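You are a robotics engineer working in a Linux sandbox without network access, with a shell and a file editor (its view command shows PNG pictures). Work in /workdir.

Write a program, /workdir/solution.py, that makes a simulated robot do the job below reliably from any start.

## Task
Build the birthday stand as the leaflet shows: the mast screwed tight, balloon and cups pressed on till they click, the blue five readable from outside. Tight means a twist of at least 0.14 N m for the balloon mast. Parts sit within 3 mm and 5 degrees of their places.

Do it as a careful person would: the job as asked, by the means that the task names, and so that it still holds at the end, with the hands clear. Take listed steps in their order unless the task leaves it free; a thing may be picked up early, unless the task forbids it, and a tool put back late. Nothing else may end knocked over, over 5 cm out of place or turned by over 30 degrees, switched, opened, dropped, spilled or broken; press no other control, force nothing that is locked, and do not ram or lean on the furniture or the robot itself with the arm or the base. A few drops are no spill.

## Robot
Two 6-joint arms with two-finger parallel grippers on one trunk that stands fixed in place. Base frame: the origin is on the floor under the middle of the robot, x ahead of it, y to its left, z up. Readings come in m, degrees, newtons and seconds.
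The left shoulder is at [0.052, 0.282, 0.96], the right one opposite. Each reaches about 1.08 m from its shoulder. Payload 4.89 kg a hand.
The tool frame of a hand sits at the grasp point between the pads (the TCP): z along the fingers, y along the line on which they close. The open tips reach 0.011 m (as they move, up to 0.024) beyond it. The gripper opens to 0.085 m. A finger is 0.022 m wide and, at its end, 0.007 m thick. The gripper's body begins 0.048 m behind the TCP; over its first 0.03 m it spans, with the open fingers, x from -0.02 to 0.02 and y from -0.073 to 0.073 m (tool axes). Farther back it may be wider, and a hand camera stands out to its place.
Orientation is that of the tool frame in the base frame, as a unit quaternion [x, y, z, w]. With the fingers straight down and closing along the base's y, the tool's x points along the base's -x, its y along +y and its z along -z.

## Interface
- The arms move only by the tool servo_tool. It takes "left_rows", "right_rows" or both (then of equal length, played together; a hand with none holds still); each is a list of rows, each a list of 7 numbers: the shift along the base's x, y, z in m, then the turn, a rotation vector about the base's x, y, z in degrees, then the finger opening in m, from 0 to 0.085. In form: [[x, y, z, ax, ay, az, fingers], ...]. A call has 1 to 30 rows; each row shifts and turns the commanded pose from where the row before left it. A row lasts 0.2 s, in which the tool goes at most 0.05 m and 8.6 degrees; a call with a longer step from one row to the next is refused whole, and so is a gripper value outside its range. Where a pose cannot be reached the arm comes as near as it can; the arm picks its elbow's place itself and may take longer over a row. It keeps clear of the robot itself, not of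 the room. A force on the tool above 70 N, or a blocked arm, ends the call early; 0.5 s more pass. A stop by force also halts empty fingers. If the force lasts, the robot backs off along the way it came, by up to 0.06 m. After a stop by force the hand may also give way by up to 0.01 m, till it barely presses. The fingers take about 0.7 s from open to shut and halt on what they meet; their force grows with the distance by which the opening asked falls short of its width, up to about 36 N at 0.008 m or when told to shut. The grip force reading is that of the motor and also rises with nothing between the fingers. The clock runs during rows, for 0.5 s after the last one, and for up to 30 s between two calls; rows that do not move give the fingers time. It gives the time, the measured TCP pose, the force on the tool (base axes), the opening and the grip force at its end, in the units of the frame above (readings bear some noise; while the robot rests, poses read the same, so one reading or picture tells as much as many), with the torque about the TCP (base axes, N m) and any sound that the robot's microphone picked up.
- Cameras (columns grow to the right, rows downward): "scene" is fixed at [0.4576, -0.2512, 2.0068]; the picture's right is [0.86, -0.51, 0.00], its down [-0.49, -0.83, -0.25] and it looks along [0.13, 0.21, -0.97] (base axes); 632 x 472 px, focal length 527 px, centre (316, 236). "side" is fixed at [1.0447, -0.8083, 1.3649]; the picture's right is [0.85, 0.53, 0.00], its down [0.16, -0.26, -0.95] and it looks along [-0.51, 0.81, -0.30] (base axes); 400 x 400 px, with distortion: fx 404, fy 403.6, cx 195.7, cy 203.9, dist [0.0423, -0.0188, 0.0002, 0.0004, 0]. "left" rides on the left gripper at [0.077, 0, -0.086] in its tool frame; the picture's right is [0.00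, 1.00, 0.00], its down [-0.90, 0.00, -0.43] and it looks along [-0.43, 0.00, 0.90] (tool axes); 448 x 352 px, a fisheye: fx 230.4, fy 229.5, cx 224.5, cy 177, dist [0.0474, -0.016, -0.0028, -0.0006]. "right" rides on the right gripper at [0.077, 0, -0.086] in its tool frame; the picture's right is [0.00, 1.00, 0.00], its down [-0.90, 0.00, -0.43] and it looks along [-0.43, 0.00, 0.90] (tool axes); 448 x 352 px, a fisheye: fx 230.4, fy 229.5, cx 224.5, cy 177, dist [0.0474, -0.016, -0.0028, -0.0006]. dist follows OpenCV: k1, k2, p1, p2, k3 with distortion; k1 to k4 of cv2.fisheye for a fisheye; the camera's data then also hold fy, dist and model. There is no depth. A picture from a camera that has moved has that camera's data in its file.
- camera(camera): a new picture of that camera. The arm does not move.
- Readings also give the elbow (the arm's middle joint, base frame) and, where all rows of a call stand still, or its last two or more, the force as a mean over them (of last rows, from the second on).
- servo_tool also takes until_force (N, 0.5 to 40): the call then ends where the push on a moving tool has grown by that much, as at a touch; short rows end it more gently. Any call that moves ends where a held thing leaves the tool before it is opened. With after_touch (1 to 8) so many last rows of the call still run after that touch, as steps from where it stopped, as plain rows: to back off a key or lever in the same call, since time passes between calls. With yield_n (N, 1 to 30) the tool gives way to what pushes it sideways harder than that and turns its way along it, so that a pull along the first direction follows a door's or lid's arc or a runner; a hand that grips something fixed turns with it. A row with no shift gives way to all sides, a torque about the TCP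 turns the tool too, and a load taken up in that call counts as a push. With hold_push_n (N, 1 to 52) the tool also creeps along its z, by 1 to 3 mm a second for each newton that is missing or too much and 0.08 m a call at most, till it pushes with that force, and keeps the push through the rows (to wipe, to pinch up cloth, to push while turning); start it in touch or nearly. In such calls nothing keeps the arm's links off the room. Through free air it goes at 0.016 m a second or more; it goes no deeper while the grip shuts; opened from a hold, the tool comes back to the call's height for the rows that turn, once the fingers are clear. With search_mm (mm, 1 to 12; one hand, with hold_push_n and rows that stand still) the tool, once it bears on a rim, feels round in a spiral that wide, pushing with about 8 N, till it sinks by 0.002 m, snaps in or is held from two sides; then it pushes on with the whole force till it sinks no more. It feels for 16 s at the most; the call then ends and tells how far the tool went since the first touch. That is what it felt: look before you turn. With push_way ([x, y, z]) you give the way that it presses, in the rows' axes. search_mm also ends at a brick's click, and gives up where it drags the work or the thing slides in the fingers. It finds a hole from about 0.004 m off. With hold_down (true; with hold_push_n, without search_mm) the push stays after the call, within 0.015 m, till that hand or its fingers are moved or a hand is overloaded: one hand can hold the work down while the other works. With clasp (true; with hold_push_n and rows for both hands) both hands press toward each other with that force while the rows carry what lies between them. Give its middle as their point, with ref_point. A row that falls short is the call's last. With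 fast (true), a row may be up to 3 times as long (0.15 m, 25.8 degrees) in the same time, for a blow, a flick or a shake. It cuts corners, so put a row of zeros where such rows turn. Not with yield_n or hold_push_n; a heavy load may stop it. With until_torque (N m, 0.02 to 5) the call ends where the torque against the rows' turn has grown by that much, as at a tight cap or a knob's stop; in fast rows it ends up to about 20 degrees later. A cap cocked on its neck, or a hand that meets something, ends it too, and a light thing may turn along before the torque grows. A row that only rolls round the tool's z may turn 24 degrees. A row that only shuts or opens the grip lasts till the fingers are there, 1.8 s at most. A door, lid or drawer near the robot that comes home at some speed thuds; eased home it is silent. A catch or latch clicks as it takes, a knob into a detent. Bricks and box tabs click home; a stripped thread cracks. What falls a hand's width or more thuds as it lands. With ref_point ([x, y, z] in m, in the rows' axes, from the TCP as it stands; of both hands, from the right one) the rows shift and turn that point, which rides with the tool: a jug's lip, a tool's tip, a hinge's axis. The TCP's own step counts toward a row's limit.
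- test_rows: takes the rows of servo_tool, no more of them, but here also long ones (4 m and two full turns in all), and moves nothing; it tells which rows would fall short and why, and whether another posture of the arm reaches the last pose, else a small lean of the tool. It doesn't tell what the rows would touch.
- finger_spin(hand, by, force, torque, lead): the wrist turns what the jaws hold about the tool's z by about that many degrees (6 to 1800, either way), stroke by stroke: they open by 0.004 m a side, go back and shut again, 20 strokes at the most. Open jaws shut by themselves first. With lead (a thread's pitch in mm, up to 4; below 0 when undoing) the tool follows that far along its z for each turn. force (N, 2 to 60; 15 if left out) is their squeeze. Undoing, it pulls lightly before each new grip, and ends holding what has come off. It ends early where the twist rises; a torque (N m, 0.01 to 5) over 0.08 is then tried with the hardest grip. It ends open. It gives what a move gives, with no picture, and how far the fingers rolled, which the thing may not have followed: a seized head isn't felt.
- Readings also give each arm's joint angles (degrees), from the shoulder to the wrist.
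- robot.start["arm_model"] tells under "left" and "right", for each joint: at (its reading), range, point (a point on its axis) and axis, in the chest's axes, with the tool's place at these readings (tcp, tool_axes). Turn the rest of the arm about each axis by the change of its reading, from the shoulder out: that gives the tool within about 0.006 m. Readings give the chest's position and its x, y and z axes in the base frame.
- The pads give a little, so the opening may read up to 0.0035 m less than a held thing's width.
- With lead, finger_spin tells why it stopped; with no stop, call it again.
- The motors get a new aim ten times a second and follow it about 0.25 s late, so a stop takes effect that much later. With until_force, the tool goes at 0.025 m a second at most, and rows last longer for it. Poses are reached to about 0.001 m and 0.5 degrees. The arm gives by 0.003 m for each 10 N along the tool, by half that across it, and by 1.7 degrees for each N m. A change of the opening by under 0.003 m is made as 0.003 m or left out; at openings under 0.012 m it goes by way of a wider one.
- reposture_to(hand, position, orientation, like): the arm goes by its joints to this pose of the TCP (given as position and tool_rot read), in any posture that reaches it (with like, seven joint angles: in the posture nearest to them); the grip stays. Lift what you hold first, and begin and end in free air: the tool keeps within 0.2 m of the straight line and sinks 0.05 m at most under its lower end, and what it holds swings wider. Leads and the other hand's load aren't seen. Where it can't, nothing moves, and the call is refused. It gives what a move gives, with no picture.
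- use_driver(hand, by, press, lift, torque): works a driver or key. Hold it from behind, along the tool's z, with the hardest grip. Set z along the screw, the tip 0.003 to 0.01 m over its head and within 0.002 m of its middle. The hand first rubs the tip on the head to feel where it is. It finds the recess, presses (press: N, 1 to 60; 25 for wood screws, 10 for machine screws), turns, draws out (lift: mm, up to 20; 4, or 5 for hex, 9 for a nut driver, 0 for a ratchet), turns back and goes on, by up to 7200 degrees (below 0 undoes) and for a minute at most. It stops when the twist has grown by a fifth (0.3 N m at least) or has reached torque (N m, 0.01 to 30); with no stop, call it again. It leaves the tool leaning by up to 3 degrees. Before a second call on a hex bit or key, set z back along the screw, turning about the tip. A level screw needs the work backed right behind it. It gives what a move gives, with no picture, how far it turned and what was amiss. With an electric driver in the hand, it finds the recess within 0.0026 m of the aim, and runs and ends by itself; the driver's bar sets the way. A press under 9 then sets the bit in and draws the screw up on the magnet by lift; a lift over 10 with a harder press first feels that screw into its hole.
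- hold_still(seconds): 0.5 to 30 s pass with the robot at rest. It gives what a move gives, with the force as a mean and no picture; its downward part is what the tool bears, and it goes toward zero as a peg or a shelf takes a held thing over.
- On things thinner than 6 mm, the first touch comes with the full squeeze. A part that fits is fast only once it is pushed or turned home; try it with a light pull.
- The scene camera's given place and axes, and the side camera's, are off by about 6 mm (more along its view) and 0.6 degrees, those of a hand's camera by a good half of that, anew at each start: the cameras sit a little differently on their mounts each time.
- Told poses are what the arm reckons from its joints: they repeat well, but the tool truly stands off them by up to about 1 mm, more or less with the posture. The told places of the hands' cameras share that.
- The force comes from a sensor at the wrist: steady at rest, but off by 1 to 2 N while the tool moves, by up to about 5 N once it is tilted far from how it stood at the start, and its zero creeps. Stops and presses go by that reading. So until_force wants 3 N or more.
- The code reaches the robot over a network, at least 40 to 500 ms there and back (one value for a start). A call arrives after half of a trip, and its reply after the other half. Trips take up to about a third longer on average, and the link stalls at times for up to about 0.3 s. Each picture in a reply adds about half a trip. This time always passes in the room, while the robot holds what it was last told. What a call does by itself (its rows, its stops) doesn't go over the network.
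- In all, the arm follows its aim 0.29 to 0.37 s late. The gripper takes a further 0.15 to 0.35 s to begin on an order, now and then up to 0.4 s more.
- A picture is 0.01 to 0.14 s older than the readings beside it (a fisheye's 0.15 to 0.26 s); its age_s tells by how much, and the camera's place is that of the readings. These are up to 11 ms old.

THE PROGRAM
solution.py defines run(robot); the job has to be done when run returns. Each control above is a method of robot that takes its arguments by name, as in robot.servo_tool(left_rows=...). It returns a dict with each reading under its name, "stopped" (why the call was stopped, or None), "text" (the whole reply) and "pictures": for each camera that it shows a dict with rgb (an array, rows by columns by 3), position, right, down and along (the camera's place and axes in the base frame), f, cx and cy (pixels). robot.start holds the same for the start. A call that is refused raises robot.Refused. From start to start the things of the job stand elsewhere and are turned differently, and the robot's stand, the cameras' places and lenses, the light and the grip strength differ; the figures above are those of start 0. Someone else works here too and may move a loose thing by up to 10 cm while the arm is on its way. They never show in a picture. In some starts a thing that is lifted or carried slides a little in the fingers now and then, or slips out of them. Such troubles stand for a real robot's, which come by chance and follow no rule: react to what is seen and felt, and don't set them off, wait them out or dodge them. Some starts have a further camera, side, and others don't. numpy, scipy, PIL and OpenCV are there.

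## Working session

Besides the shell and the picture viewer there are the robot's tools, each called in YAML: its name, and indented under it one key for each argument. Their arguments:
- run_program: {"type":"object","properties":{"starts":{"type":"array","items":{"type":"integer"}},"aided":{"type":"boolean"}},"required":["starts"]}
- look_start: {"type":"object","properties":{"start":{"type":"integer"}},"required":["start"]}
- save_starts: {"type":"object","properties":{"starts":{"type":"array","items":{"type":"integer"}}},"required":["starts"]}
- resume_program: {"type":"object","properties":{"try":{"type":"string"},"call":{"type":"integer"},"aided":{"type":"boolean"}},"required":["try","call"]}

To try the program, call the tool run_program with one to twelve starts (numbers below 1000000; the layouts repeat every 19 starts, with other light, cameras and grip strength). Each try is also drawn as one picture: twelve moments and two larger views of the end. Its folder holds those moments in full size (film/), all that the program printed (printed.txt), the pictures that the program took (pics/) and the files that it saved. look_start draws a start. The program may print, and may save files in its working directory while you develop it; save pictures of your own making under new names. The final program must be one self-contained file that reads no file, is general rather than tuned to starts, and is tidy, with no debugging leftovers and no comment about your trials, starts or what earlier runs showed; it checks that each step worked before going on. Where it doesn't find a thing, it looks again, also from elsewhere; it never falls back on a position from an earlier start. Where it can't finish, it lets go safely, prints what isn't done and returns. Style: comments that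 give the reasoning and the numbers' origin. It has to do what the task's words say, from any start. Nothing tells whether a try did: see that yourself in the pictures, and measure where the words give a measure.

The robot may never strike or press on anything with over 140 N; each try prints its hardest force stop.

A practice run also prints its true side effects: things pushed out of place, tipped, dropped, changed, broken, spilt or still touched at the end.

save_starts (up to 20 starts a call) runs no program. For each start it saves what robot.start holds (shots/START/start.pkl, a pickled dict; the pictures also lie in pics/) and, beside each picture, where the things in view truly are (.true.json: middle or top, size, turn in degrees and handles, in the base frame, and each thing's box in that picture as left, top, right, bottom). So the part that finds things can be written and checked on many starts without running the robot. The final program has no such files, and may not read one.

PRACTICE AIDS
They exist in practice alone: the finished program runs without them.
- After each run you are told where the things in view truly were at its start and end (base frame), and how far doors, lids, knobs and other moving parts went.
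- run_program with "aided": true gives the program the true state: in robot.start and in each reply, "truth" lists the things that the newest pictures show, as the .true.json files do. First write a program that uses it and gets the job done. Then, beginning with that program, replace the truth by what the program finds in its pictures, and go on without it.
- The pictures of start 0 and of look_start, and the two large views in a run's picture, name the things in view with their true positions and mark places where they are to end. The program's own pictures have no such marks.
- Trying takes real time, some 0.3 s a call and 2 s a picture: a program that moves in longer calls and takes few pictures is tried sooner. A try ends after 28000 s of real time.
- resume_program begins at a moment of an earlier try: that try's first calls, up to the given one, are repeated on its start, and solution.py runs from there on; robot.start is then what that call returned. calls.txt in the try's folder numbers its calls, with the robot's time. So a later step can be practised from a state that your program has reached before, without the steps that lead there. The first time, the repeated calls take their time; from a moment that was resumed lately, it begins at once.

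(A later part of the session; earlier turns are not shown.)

View /workdir/v/a.png

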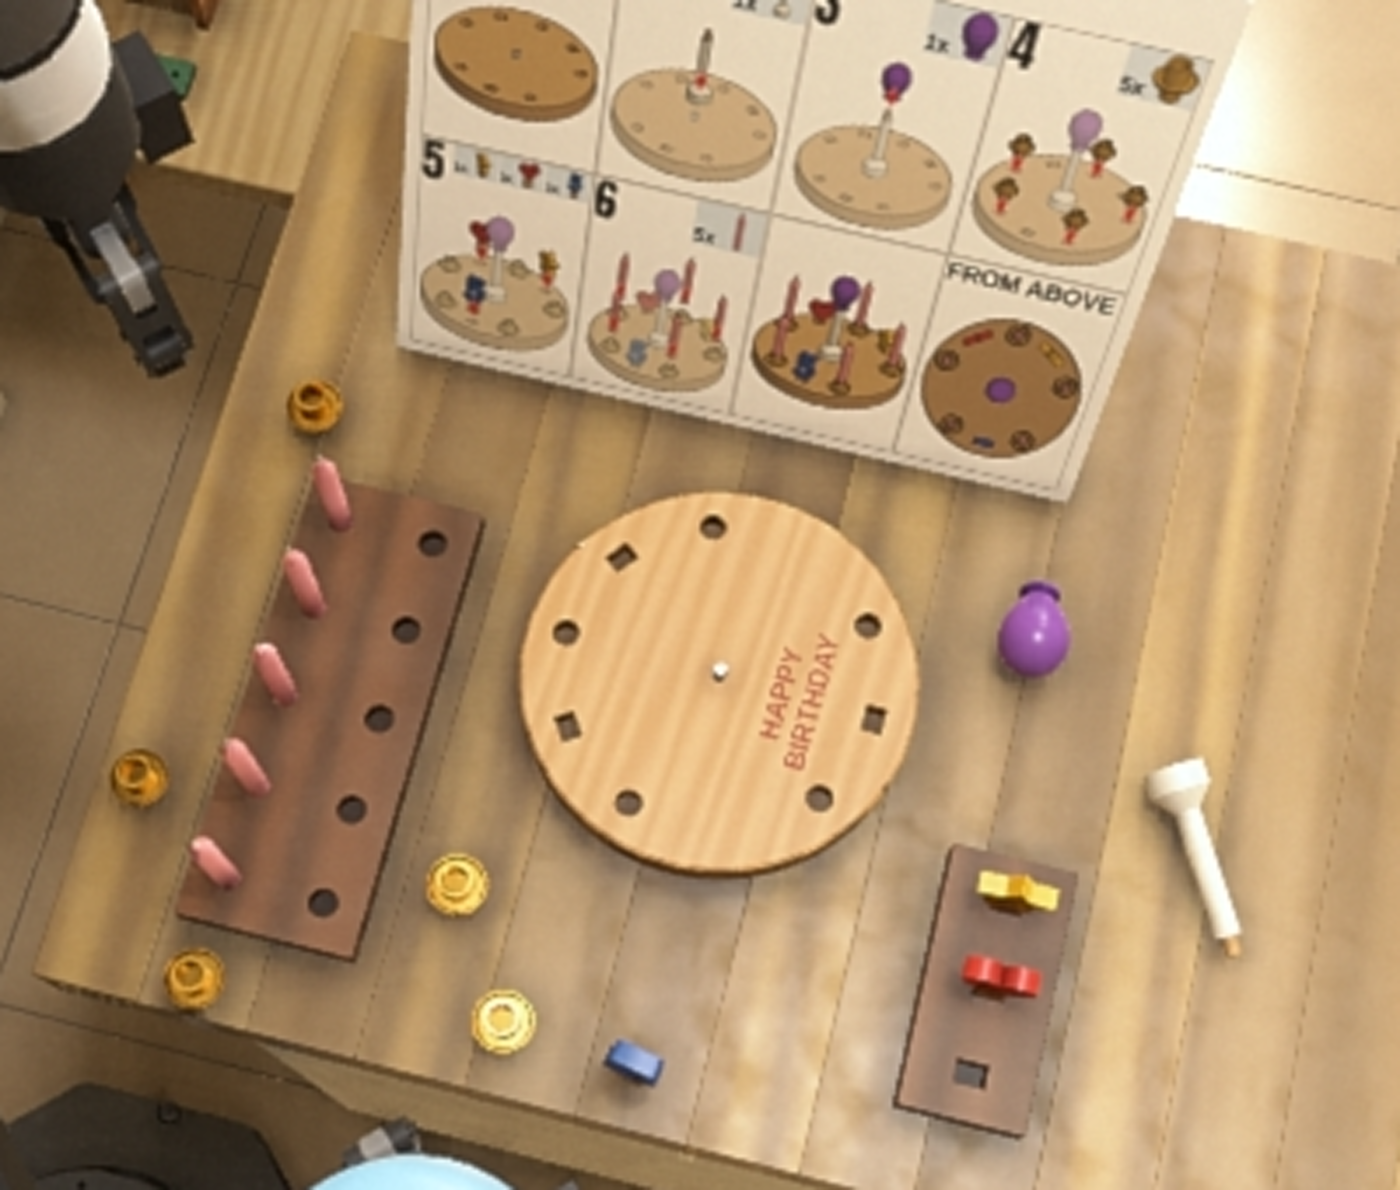

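View /workdir/v/b.png

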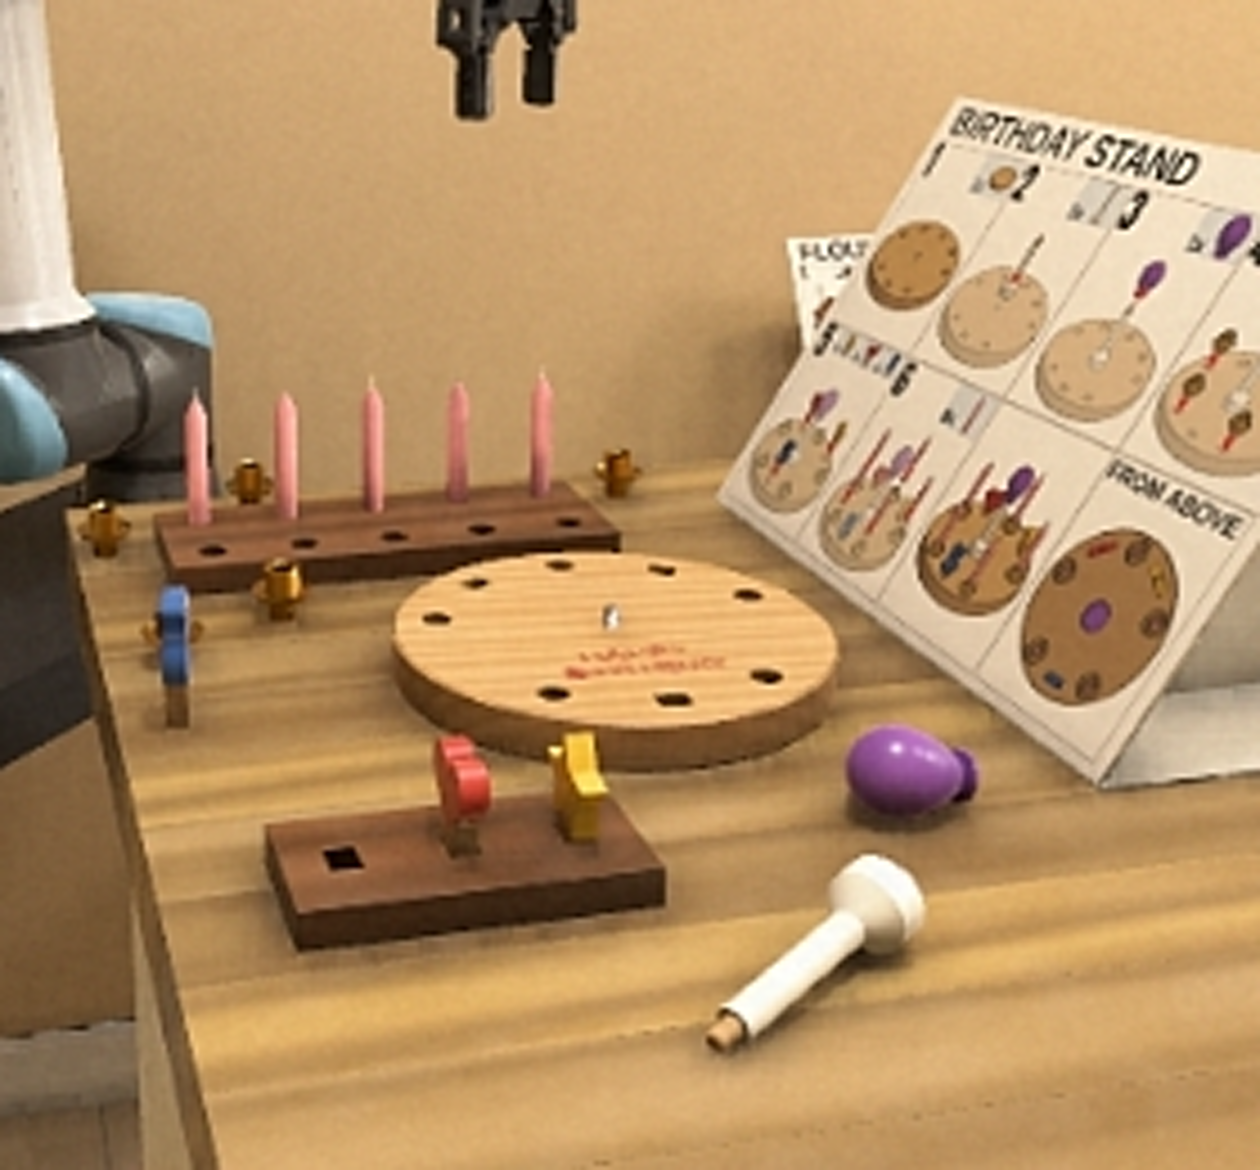

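View /workdir/v/m0.png

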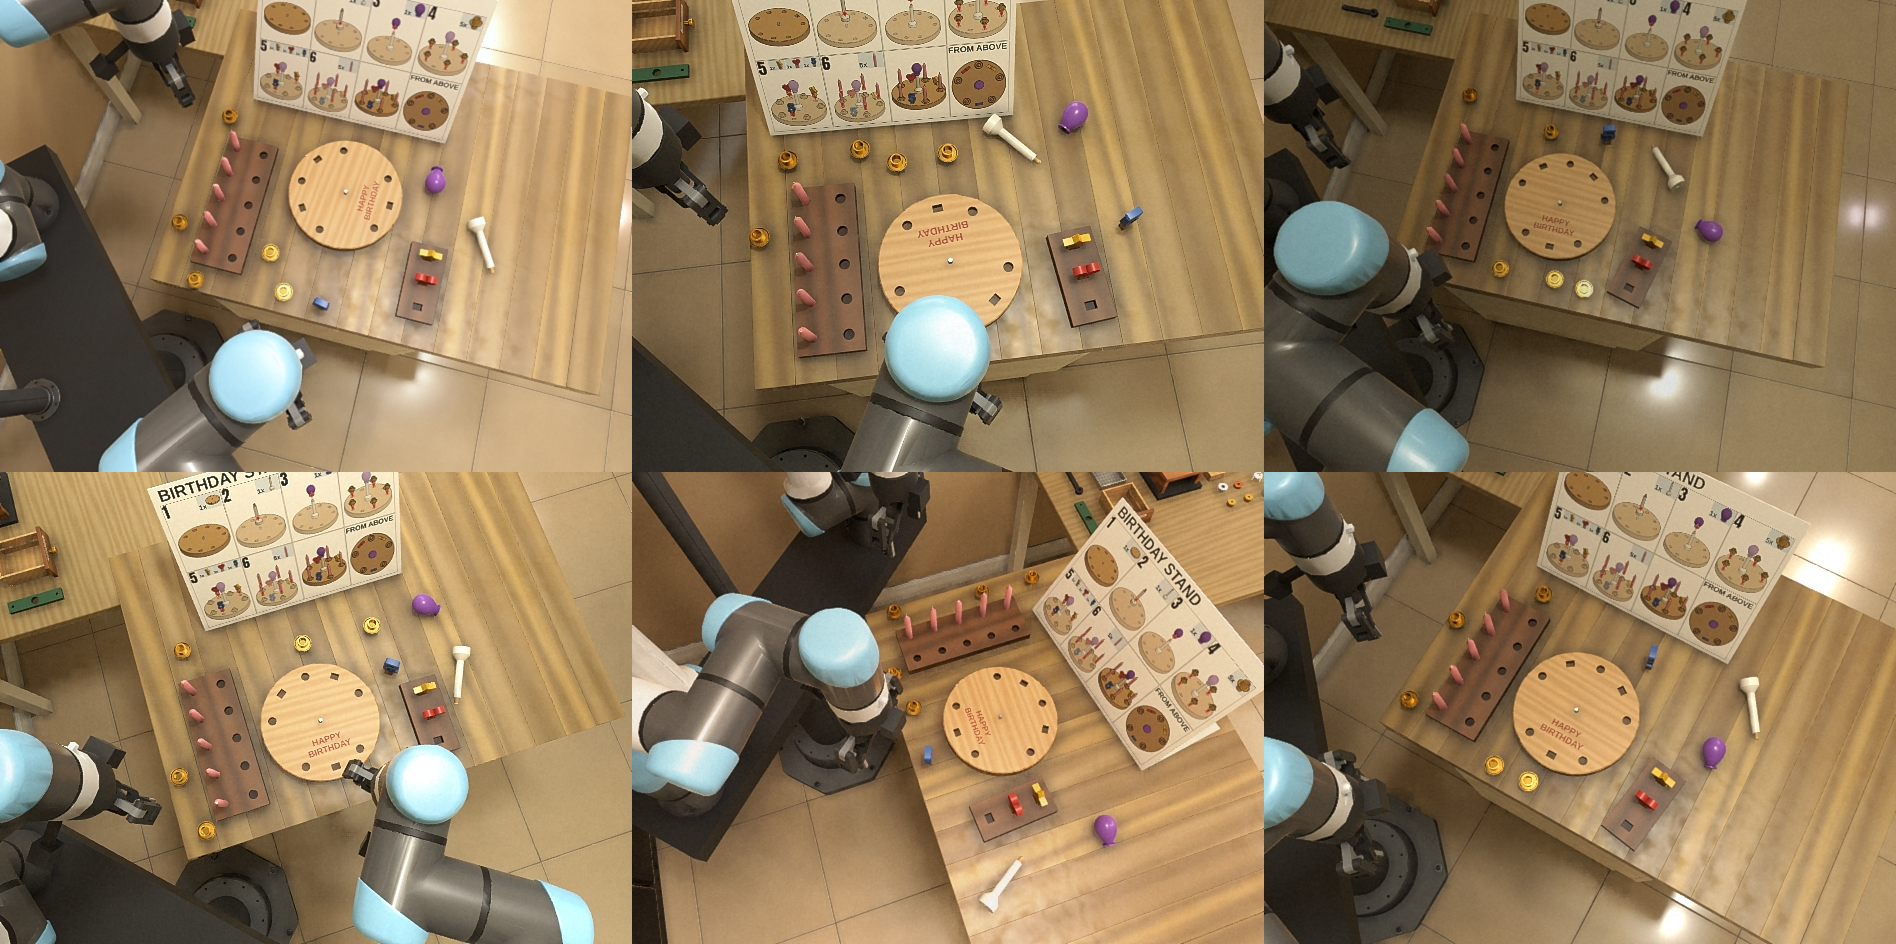

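View /workdir/v/m6.png

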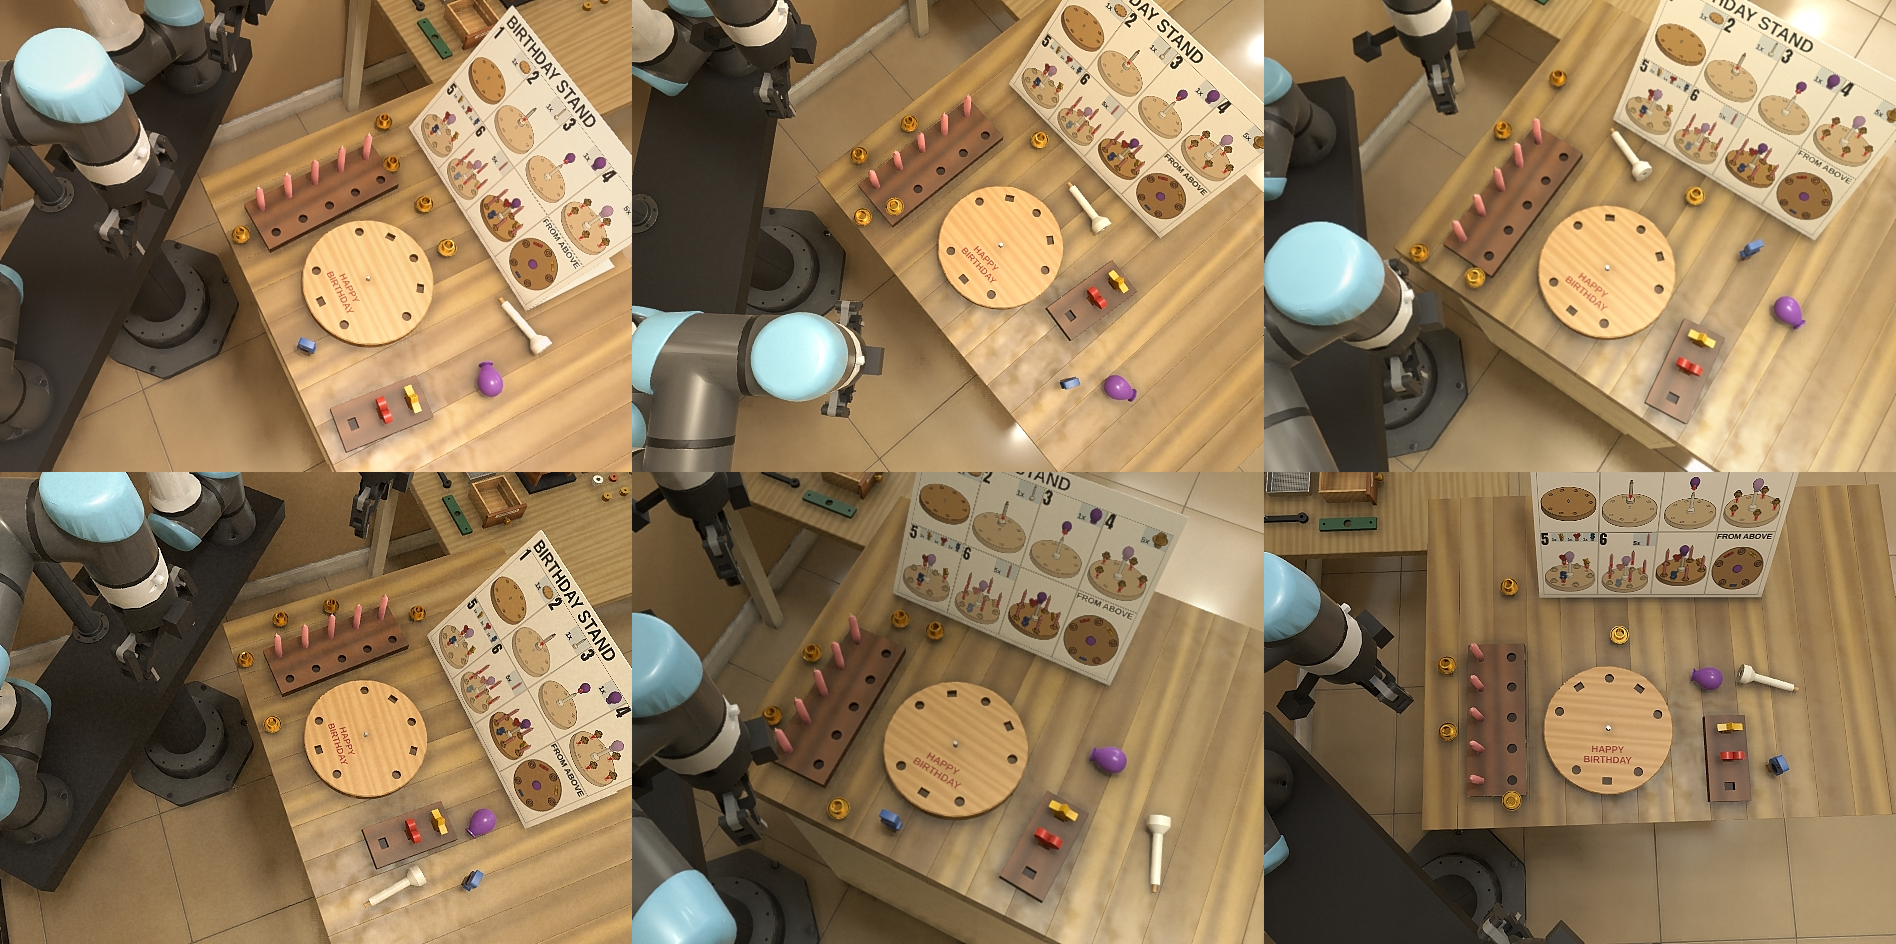

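View /workdir/v/m12.png

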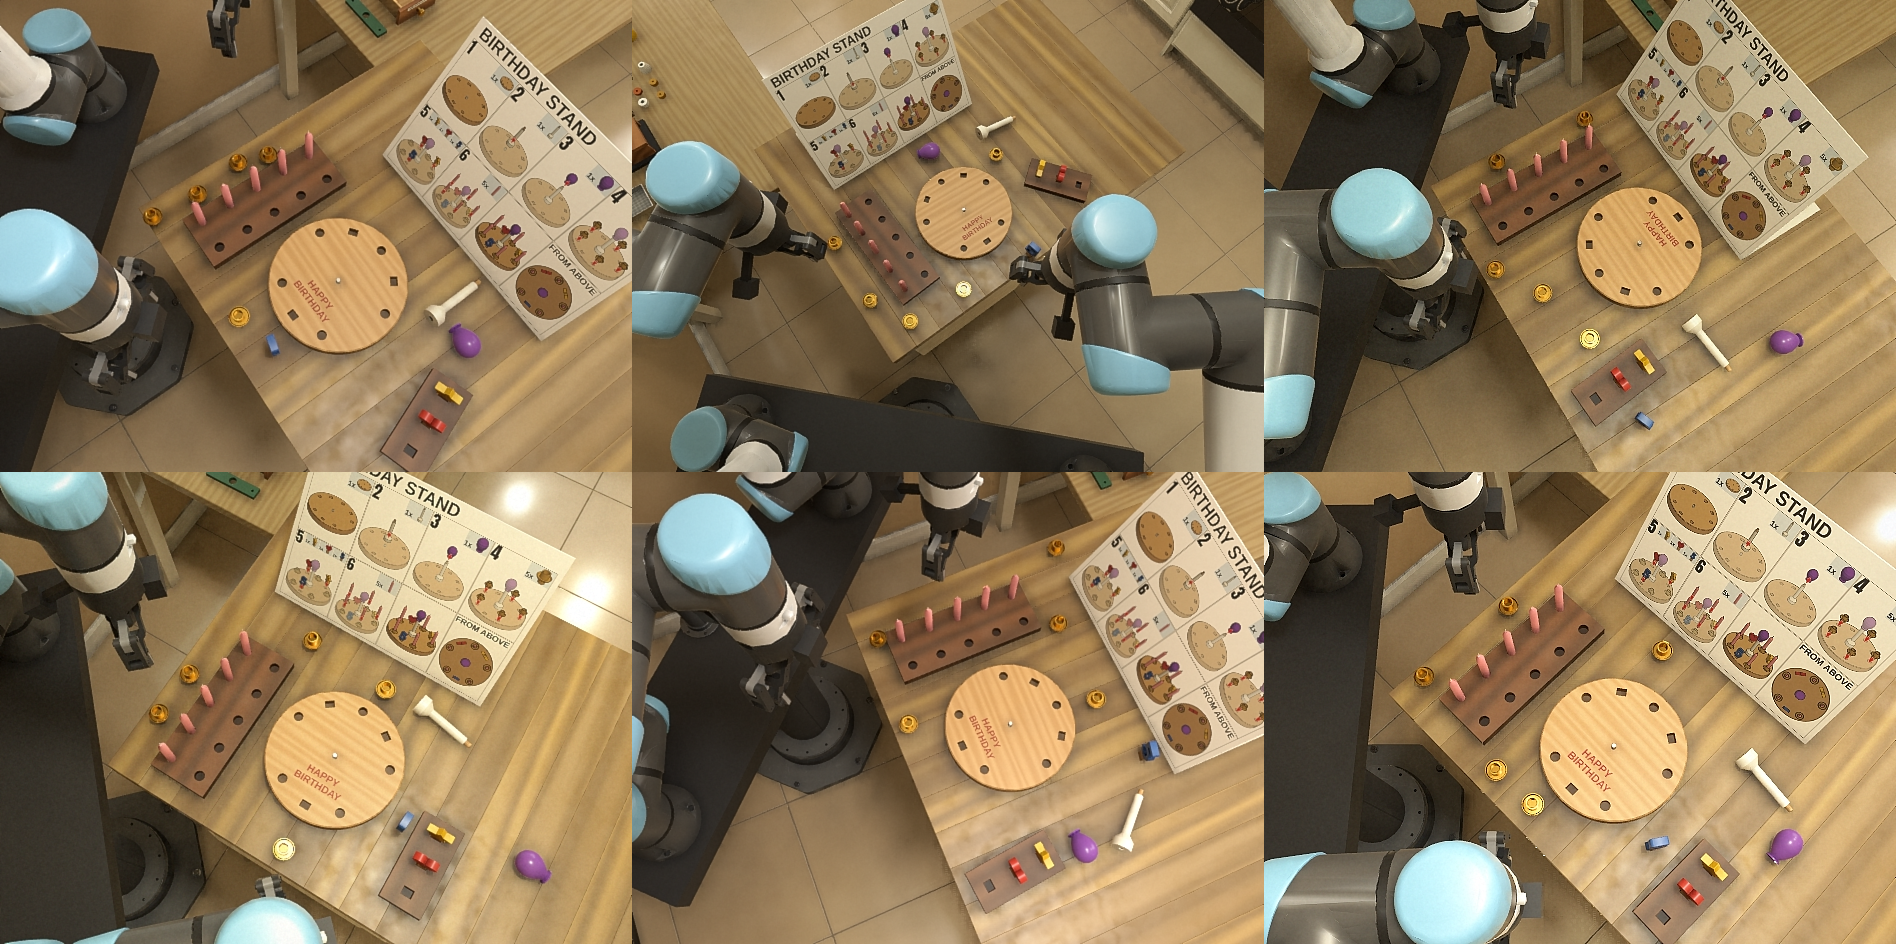

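```bash
cd /workdir; python3 -c "
import json,glob,pickle
for i in range(19):
    T={}
    for c in ['scene','side','left','right']:
        for t in json.load(open(f'shots/{i}/pics/000_{c}.true.json'))['things']:
            T[(t['name'],tuple(t['centre']))]=t
    s=pickle.load(open(f'shots/{i}/start.pkl','rb'))
    print('==',i,s['left_position'],s['right_position'],s['chest position'],list(s['pictures']))
    out=[]
    for t in T.values():
        c=t['centre']
        out.append(t['name'].split()[-1]+' %d,%d,%d y%d t%d'%(c[0]*1000,c[1]*1000,c[2]*1000,t['yaw'],t['tilt']) if t['name'].split()[-1] not in('candle','cup') else t['name'].split()[-1]+' %d,%d,%d'%(c[0]*1000,c[1]*1000,c[2]*1000)+(' t%d'%t['tilt'] if t['tilt'] else ''))
    print('; '.join(out))
"
```

```text
== 0 [0.4966, 0.2607, 1.2388] [0.4162, -0.2275, 1.2576] [0.0002, -0.0001, 0.9598] ['scene', 'right', 'left', 'side']
stand 690,16,989 y43 t0; candle 391,56,1020; candle 431,95,1020; candle 470,135,1020; candle 510,175,1020; candle 549,214,1020; five 533,-152,1004 y-55 t0; heart 727,-214,1002 y-45 t0; star 762,-178,1004 y-45 t0; cup 501,-13,985; cup 571,289,985; cup 375,134,985; cup 349,15,985; cup 485,-93,985; mast 873,-215,982 y-50 t97; balloon 865,-52,989 y-43 t79
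== 1 [0.4259, 0.2085, 1.2632] [0.4473, -0.1569, 1.2195] [-0.0001, 0.0, 0.9599] ['scene', 'right', 'left', 'side']
stand 607,-46,989 y141 t0; candle 382,47,1020; candle 422,86,1020; candle 462,125,1020; candle 502,164,1020; candle 542,204,1020; five 838,-229,1004 y159 t0; heart 721,-222,1002 y-39 t0; star 752,-183,1004 y-39 t0; cup 689,132,985; cup 450,223,985; cup 579,278,985; cup 755,76,985; cup 669,196,985; mast 842,1,982 y-14 t97; balloon 940,-53,989 y90 t79
== 2 [0.3538, 0.1591, 1.3062] [0.3633, -0.1358, 1.3117] [-0.0001, -0.0001, 0.9601] ['scene', 'right', 'left', 'side']
stand 638,-12,989 y-45 t0; candle 391,56,1020; candle 431,95,1020; candle 470,135,1020; candle 510,175,1020; candle 549,214,1020; five 804,63,1004 y-29 t0; heart 705,-206,1002 y-60 t0; star 749,-181,1004 y-60 t0; cup 547,-138,985; cup 606,316,985; cup 586,-186,985; cup 467,-61,985; cup 711,143,985; mast 876,-52,982 y14 t97; balloon 867,-220,989 y22 t79
== 3 [0.3615, 0.1413, 1.2883] [0.5284, -0.1859, 1.1927] [0.0001, -0.0, 0.96] ['scene', 'right', 'left', 'side']
stand 611,-33,989 y-44 t0; candle 391,56,1020; candle 431,95,1020; candle 470,135,1020; candle 510,175,1020; candle 549,214,1020; five 766,-107,1004 y98 t0; heart 719,-216,1002 y-46 t0; star 755,-181,1004 y-46 t0; cup 736,71,985; cup 614,276,985; cup 332,62,985; cup 833,-35,985; cup 396,157,985; mast 819,-234,982 y-90 t97; balloon 920,-113,989 y-171 t79
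== 4 [0.3742, 0.103, 1.2595] [0.5092, -0.2351, 1.2235] [0.0001, -0.0, 0.9602] ['scene', 'right', 'left', 'side']
stand 646,-34,989 y-44 t0; candle 391,56,1020; candle 431,95,1020; candle 470,135,1020; candle 510,175,1020; candle 549,214,1020; five 555,-172,1004 y-67 t0; heart 743,-187,1002 y-42 t0; star 776,-150,1004 y-42 t0; cup 330,96,985; cup 404,-41,985; cup 483,230,985; cup 477,-88,985; cup 569,314,985; mast 781,-315,982 y4 t97; balloon 913,-150,989 y-145 t79
== 5 [0.4234, 0.2128, 1.255] [0.3771, -0.0917, 1.2814] [0.0001, -0.0001, 0.96] ['scene', 'right', 'left', 'side']
stand 692,51,989 y-45 t0; candle 462,127,1020; candle 501,166,1020; candle 541,206,1020; candle 581,245,1020; candle 620,285,1020; five 850,107,1004 y57 t0; heart 760,-139,1002 y-54 t0; star 801,-109,1004 y-54 t0; cup 525,-2,985; cup 576,-47,985; cup 696,299,985; cup 404,159,985; cup 523,291,985; mast 1004,-29,982 y-50 t97; balloon 906,-88,989 y151 t79
== 6 [0.3566, 0.1521, 1.2983] [0.3578, -0.1498, 1.3044] [0.0, 0.0001, 0.9599] ['scene', 'right', 'left', 'side']
stand 635,-30,989 y-45 t0; candle 408,42,1020; candle 445,84,1020; candle 482,126,1020; candle 520,168,1020; candle 557,209,1020; five 574,-180,1004 y-2 t0; heart 723,-237,1002 y-50 t0; star 761,-205,1004 y-50 t0; cup 691,150,985; cup 567,300,985; cup 609,210,989 t5; cup 390,-20,985; cup 752,79,985; mast 908,-14,982 y68 t97; balloon 876,-128,989 y22 t79
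== 7 [0.3728, 0.1081, 1.2843] [0.4951, -0.2625, 1.2266] [0.0001, 0.0001, 0.96] ['scene', 'right', 'left', 'side']
stand 704,-41,989 y-43 t0; candle 462,56,1020; candle 501,95,1020; candle 541,135,1020; candle 581,175,1020; candle 620,214,1020; five 838,-273,1004 y-157 t0; heart 877,-124,1002 y-49 t0; star 915,-91,1004 y-49 t0; cup 501,16,990; cup 511,187,985; cup 765,176,985; cup 422,113,985; cup 443,-7,985; mast 860,53,982 y70 t97; balloon 929,-276,989 y-111 t79
== 8 [0.4284, 0.2035, 1.2382] [0.3512, -0.1635, 1.2841] [-0.0001, 0.0001, 0.96] ['scene', 'right', 'left', 'side']
stand 622,-47,989 y-51 t0; candle 391,56,1020; candle 431,95,1020; candle 470,135,1020; candle 510,175,1020; candle 549,214,1020; five 862,-64,1004 y9 t0; heart 712,-232,1002 y-38 t0; star 743,-193,1004 y-38 t0; cup 402,-17,985; cup 802,57,985; cup 490,249,985; cup 315,45,985; cup 609,338,985; mast 705,166,982 y164 t97; balloon 902,-175,989 y-152 t79
== 9 [0.4987, 0.2557, 1.2203] [0.3606, -0.1431, 1.3042] [-0.0, 0.0001, 0.96] ['scene', 'right', 'left', 'side']
stand 636,-38,989 y-47 t0; candle 413,46,1020; candle 450,88,1020; candle 488,130,1020; candle 525,172,1020; candle 562,214,1020; five 898,-202,1004 y82 t0; heart 778,-170,1002 y-46 t0; star 814,-135,1004 y-46 t0; cup 378,122,985; cup 459,195,985; cup 467,-90,985; cup 356,10,985; cup 628,256,985; mast 787,-268,982 y162 t97; balloon 886,-99,989 y157 t79
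== 10 [0.4115, 0.2352, 1.2598] [0.374, -0.1046, 1.2742] [-0.0, -0.0, 0.9602] ['scene', 'right', 'left', 'side']
stand 645,-27,989 y-51 t0; candle 391,56,1020; candle 431,95,1020; candle 470,135,1020; candle 510,175,1020; candle 549,214,1020; five 513,-115,1004 y137 t0; heart 721,-217,1002 y-50 t0; star 759,-185,1004 y-50 t0; cup 379,124,985; cup 442,-63,985; cup 633,234,985; cup 470,218,985; cup 683,191,985; mast 873,-284,982 y-146 t97; balloon 867,-125,989 y47 t79
== 11 [0.427, 0.2061, 1.2439] [0.3386, -0.1897, 1.3035] [-0.0, -0.0, 0.96] ['scene', 'right', 'left', 'side']
stand 621,-50,989 y-49 t0; candle 401,51,1020; candle 440,91,1020; candle 480,130,1020; candle 520,169,1020; candle 560,209,1020; five 771,-308,1004 y66 t0; heart 729,-239,1002 y-46 t0; star 764,-204,1004 y-46 t0; cup 508,245,985; cup 414,-13,989 t6; cup 423,156,985; cup 766,54,985; cup 694,269,985; mast 888,-205,982 y10 t97; balloon 814,-118,989 y27 t79
== 12 [0.4684, 0.3077, 1.2378] [0.4489, -0.1523, 1.2298] [-0.0001, 0.0001, 0.9601] ['scene', 'right', 'left', 'side']
stand 674,23,989 y-43 t0; candle 426,91,1020; candle 466,131,1020; candle 506,170,1020; candle 545,210,1020; candle 585,250,1020; five 590,-100,1004 y-59 t0; heart 844,-171,1002 y-26 t0; star 865,-126,1004 y-26 t0; cup 512,240,985; cup 339,87,985; cup 405,142,985; cup 462,215,985; cup 524,-60,985; mast 870,31,982 y111 t97; balloon 889,-37,989 y40 t79
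== 13 [0.4131, 0.2332, 1.2864] [0.4318, -0.1958, 1.2727] [-0.0001, 0.0001, 0.9599] ['scene', 'right', 'left', 'side']
stand 635,-30,989 y-45 t0; candle 430,73,1020; candle 468,114,1020; candle 506,155,1020; candle 544,196,1020; candle 582,238,1020; five 563,-198,1004 y-124 t0; heart 758,-245,1002 y-8 t0; star 765,-196,1004 y-8 t0; cup 392,145,985; cup 510,255,985; cup 799,-86,985; cup 361,47,985; cup 452,-59,985; mast 884,-78,982 y-103 t97; balloon 778,80,989 y18 t79
== 14 [0.4386, 0.1806, 1.2312] [0.4407, -0.1756, 1.2572] [0.0001, -0.0001, 0.96] ['scene', 'right', 'left', 'side']
stand 686,35,989 y139 t0; candle 391,56,1020; candle 431,95,1020; candle 470,135,1020; candle 510,175,1020; candle 549,214,1020; five 752,-267,1004 y156 t0; heart 700,-211,1002 y-41 t0; star 733,-173,1004 y-41 t0; cup 384,142,985; cup 535,-91,985; cup 529,273,985; cup 635,-152,985; cup 440,-68,985; mast 842,-114,982 y9 t97; balloon 970,-79,989 y-69 t79
== 15 [0.3767, 0.0942, 1.2917] [0.4678, -0.3091, 1.243] [0.0001, 0.0002, 0.96] ['scene', 'right', 'left', 'side']
stand 601,-51,989 y-46 t0; candle 341,14,1020; candle 381,53,1020; candle 422,92,1020; candle 462,131,1020; candle 502,170,1020; five 679,-182,1004 y-139 t0; heart 692,-249,1002 y-45 t0; star 727,-214,1004 y-45 t0; cup 487,-174,985; cup 397,155,985; cup 334,96,985; cup 717,45,985; cup 618,164,985; mast 797,-38,982 y19 t97; balloon 856,-294,989 y-141 t79
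== 16 [0.4558, 0.1308, 1.2234] [0.361, -0.143, 1.3095] [-0.0001, -0.0001, 0.96] ['scene', 'right', 'left', 'side']
stand 635,-26,989 y-44 t0; candle 391,56,1020; candle 431,95,1020; candle 470,135,1020; candle 510,175,1020; candle 549,214,1020; five 872,16,1004 y-61 t0; heart 730,-255,1002 y-40 t0; star 762,-216,1004 y-40 t0; cup 467,-89,985; cup 762,80,985; cup 595,346,985; cup 351,40,987 t12; cup 651,196,985; mast 884,-99,982 y22 t97; balloon 821,-175,989 y51 t79
== 17 [0.4436, 0.1691, 1.233] [0.4938, -0.2648, 1.2219] [-0.0, -0.0, 0.9601] ['scene', 'right', 'left', 'side']
stand 635,-30,989 y-45 t0; candle 391,56,1020; candle 431,95,1020; candle 470,135,1020; candle 510,175,1020; candle 549,214,1020; five 694,-179,1004 y10 t0; heart 739,-247,1002 y-47 t0; star 775,-213,1004 y-47 t0; cup 510,-117,985; cup 452,-63,985; cup 329,93,985; cup 463,219,985; cup 719,137,985; mast 872,-84,982 y23 t97; balloon 889,-181,989 y133 t79
== 18 [0.3797, 0.0807, 1.2909] [0.3169, -0.2233, 1.3219] [-0.0, -0.0, 0.96] ['scene', 'right', 'left', 'side']
stand 581,-159,989 y46 t0; candle 377,-39,1020; candle 416,2,1020; candle 455,42,1020; candle 494,82,1020; candle 533,122,1020; five 743,-466,1004 y76 t0; heart 694,-321,1002 y-30 t0; star 719,-277,1004 y-30 t0; cup 337,-103,985; cup 399,59,985; cup 624,31,985; cup 451,114,985; cup 696,-26,985; mast 864,-181,982 y-164 t97; balloon 842,-278,989 y-169 t79
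```

look_start:
  start: 18

```text
t: 0.0
left_position: [0.3797, 0.0807, 1.2909]
left_tool_rot: [0.0, 1.0, 0.0, 0.0]
left_force: [0.0, 0.0, 0.0]
left_wrist_torque: [0.0, 0.0, 0.0]
left_gripper_width: 0.0853
left_grip_force: 0.1
left_joint angles: [30.0, -2.2, 0.0, 70.0, 67.8, 90.0, 30.0]
left_elbow: [0.0421, 0.4219, 1.385]
right_position: [0.3169, -0.2233, 1.3219]
right_tool_rot: [0.0, 1.0, 0.001, -0.001]
right_force: [0.0, 0.0, 0.0]
right_wrist_torque: [0.0, 0.0, 0.0]
right_gripper_width: 0.0853
right_grip_force: 0.1
right_joint angles: [12.9, -19.3, 0.0, 78.2, 58.8, 89.9, 12.9]
right_elbow: [-0.0789, -0.445, 1.3611]
chest position: [-0.0, -0.0, 0.96]
chest axes: [[1.0, 0.0, 0.0], [0.0, 1.0, 0.0], [0.0, 0.0, 1.0]]
pictures: runs/002_start18/pics/000_scene.png, runs/002_start18/pics/000_right.png, runs/002_start18/pics/000_left.png, runs/002_start18/pics/000_side.png
```

View /workdir/runs/002_start18/pics/000_scene.png

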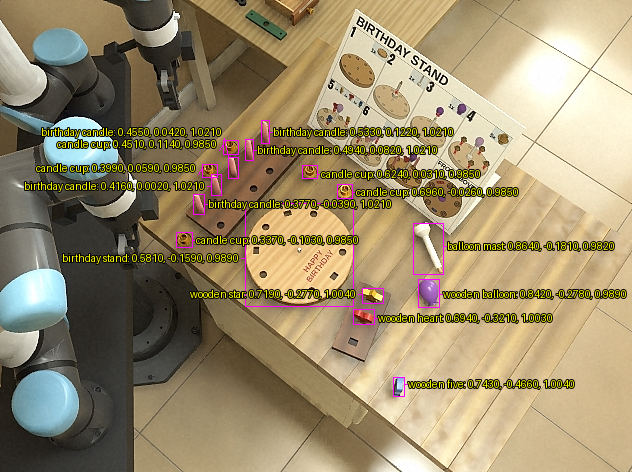

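```bash
cd /workdir; python3 -c "
import pickle,numpy as np
np.set_printoptions(precision=3,suppress=True)
for i in range(19):
    s=pickle.load(open(f'shots/{i}/start.pkl','rb'))
    p=s['pictures']
    print(i,p['scene']['position'],p['scene']['along'],p['scene']['f'],p['scene'].get('model'),'|',p['side']['position'],p['side']['along'],p['side']['f'],p['side']['rgb'].shape,'|',p['left']['f'],p['left']['rgb'].shape,p['left'].get('model'),p['right']['f'],p['right'].get('dist'))
"
python3 -c "
import cv2,numpy as np
a=cv2.imread('/workdir/shots/17/pics/000_scene.png'); 
b=cv2.imread('/workdir/shots/13/pics/000_side.png'); 
ims=[cv2.imread(f'/workdir/shots/{i}/pics/000_side.png') for i in range(15)]
cv2.imwrite('/workdir/v/a.png',np.vstack([np.hstack(ims[k:k+5]) for k in (0,5,10)]))
"
```

```text
0 [ 0.458 -0.251  2.007] [ 0.126  0.213 -0.969] 527.4 None | [ 1.045 -0.808  1.365] [-0.507  0.806 -0.304] 404.0 (400, 400, 3) | 230.4 (352, 448, 3) fisheye 230.4 [ 0.047 -0.016 -0.003 -0.001]
1 [ 0.403 -0.198  1.97 ] [ 0.225  0.179 -0.958] 628.3 None | [ 1.014 -0.773  1.302] [-0.414  0.883 -0.222] 393.3 (400, 400, 3) | 230.4 (352, 448, 3) fisheye 230.4 [ 0.047 -0.016 -0.003 -0.001]
2 [ 0.472 -0.329  1.99 ] [ 0.157  0.248 -0.956] 515.2 None | [ 0.846 -0.88   1.402] [-0.283  0.9   -0.331] 373.3 (400, 400, 3) | 230.4 (352, 448, 3) fisheye 230.4 [ 0.047 -0.016 -0.003 -0.001]
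3 [ 0.448 -0.107  1.968] [ 0.176  0.091 -0.98 ] 523.3 None | [ 0.924 -0.741  1.49 ] [-0.322  0.816 -0.48 ] 420.1 (400, 400, 3) | 230.4 (352, 448, 3) fisheye 230.4 [ 0.047 -0.016 -0.003 -0.001]
4 [ 0.74  -0.425  1.976] [-0.172  0.343 -0.923] 525.0 None | [ 1.113 -0.767  1.434] [-0.559  0.729 -0.395] 416.4 (400, 400, 3) | 230.4 (352, 448, 3) fisheye 230.4 [ 0.047 -0.016 -0.003 -0.001]
5 [ 0.598 -0.242  2.043] [ 0.081  0.281 -0.956] 603.8 None | [ 1.123 -1.157  1.406] [-0.345  0.914 -0.215] 499.7 (400, 400, 3) | 230.4 (352, 448, 3) fisheye 230.4 [ 0.047 -0.016 -0.003 -0.001]
6 [ 0.651 -0.387  1.984] [-0.132  0.382 -0.915] 597.6 None | [ 0.698 -0.907  1.439] [-0.152  0.925 -0.348] 348.8 (400, 400, 3) | 230.4 (352, 448, 3) fisheye 230.4 [ 0.047 -0.016 -0.003 -0.001]
7 [ 0.622 -0.254  2.012] [-0.018  0.214 -0.977] 567.5 None | [ 0.937 -0.876  1.421] [-0.315  0.872 -0.374] 423.3 (400, 400, 3) | 230.4 (352, 448, 3) fisheye 230.4 [ 0.047 -0.016 -0.003 -0.001]
8 [ 0.516 -0.327  2.025] [ 0.062  0.329 -0.943] 640.4 None | [ 1.238 -1.105  1.479] [-0.507  0.811 -0.292] 539.7 (400, 400, 3) | 230.4 (352, 448, 3) fisheye 230.4 [ 0.047 -0.016 -0.003 -0.001]
9 [ 0.693 -0.377  1.952] [-0.158  0.329 -0.931] 542.5 None | [ 0.71  -1.241  1.514] [-0.131  0.934 -0.332] 493.6 (400, 400, 3) | 230.4 (352, 448, 3) fisheye 230.4 [ 0.047 -0.016 -0.003 -0.001]
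10 [ 0.516 -0.391  1.957] [ 0.14   0.401 -0.905] 648.4 None | [ 1.028 -0.78   1.444] [-0.447  0.785 -0.429] 458.8 (400, 400, 3) | 230.4 (352, 448, 3) fisheye 230.4 [ 0.047 -0.016 -0.003 -0.001]
11 [ 0.479 -0.122  1.973] [ 0.14   0.129 -0.982] 554.7 None | [ 1.069 -0.726  1.417] [-0.49   0.78  -0.389] 390.0 (400, 400, 3) | 230.4 (352, 448, 3) fisheye 230.4 [ 0.047 -0.016 -0.003 -0.001]
12 [ 0.679 -0.26   1.923] [-0.058  0.351 -0.934] 588.0 None | [ 0.935 -0.672  1.458] [-0.314  0.842 -0.44 ] 399.7 (400, 400, 3) | 230.4 (352, 448, 3) fisheye 230.4 [ 0.047 -0.016 -0.003 -0.001]
13 [ 0.266 -0.049  1.973] [ 0.277  0.048 -0.96 ] 438.9 None | [ 0.645 -1.645  1.449] [-0.054  0.98  -0.192] 539.8 (400, 400, 3) | 230.4 (352, 448, 3) fisheye 230.4 [ 0.047 -0.016 -0.003 -0.001]
14 [ 0.651 -0.322  2.008] [-0.077  0.32  -0.945] 585.1 None | [ 1.043 -0.8    1.37 ] [-0.442  0.85  -0.288] 365.8 (400, 400, 3) | 230.4 (352, 448, 3) fisheye 230.4 [ 0.047 -0.016 -0.003 -0.001]
15 [ 0.499 -0.304  2.001] [ 0.081  0.319 -0.944] 636.4 None | [-0.225  0.148  1.369] [ 0.918 -0.228 -0.324] 446.4 (400, 400, 3) | 230.4 (352, 448, 3) fisheye 230.4 [ 0.047 -0.016 -0.003 -0.001]
16 [ 0.642 -0.316  2.013] [-0.11   0.262 -0.959] 593.7 None | [ 0.963 -1.202  1.489] [-0.311  0.904 -0.293] 505.9 (400, 400, 3) | 230.4 (352, 448, 3) fisheye 230.4 [ 0.047 -0.016 -0.003 -0.001]
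17 [ 0.582 -0.286  1.977] [-0.001  0.3   -0.954] 648.4 None | [ 0.776 -0.861  1.421] [-0.226  0.908 -0.352] 367.9 (400, 400, 3) | 230.4 (352, 448, 3) fisheye 230.4 [ 0.047 -0.016 -0.003 -0.001]
18 [ 0.55  -0.647  2.29 ] [ 0.044  0.375 -0.926] 648.4 None | [-0.148  0.182  1.475] [ 0.776 -0.447 -0.445] 355.2 (400, 400, 3) | 230.4 (352, 448, 3) fisheye 230.4 [ 0.047 -0.016 -0.003 -0.001]
```

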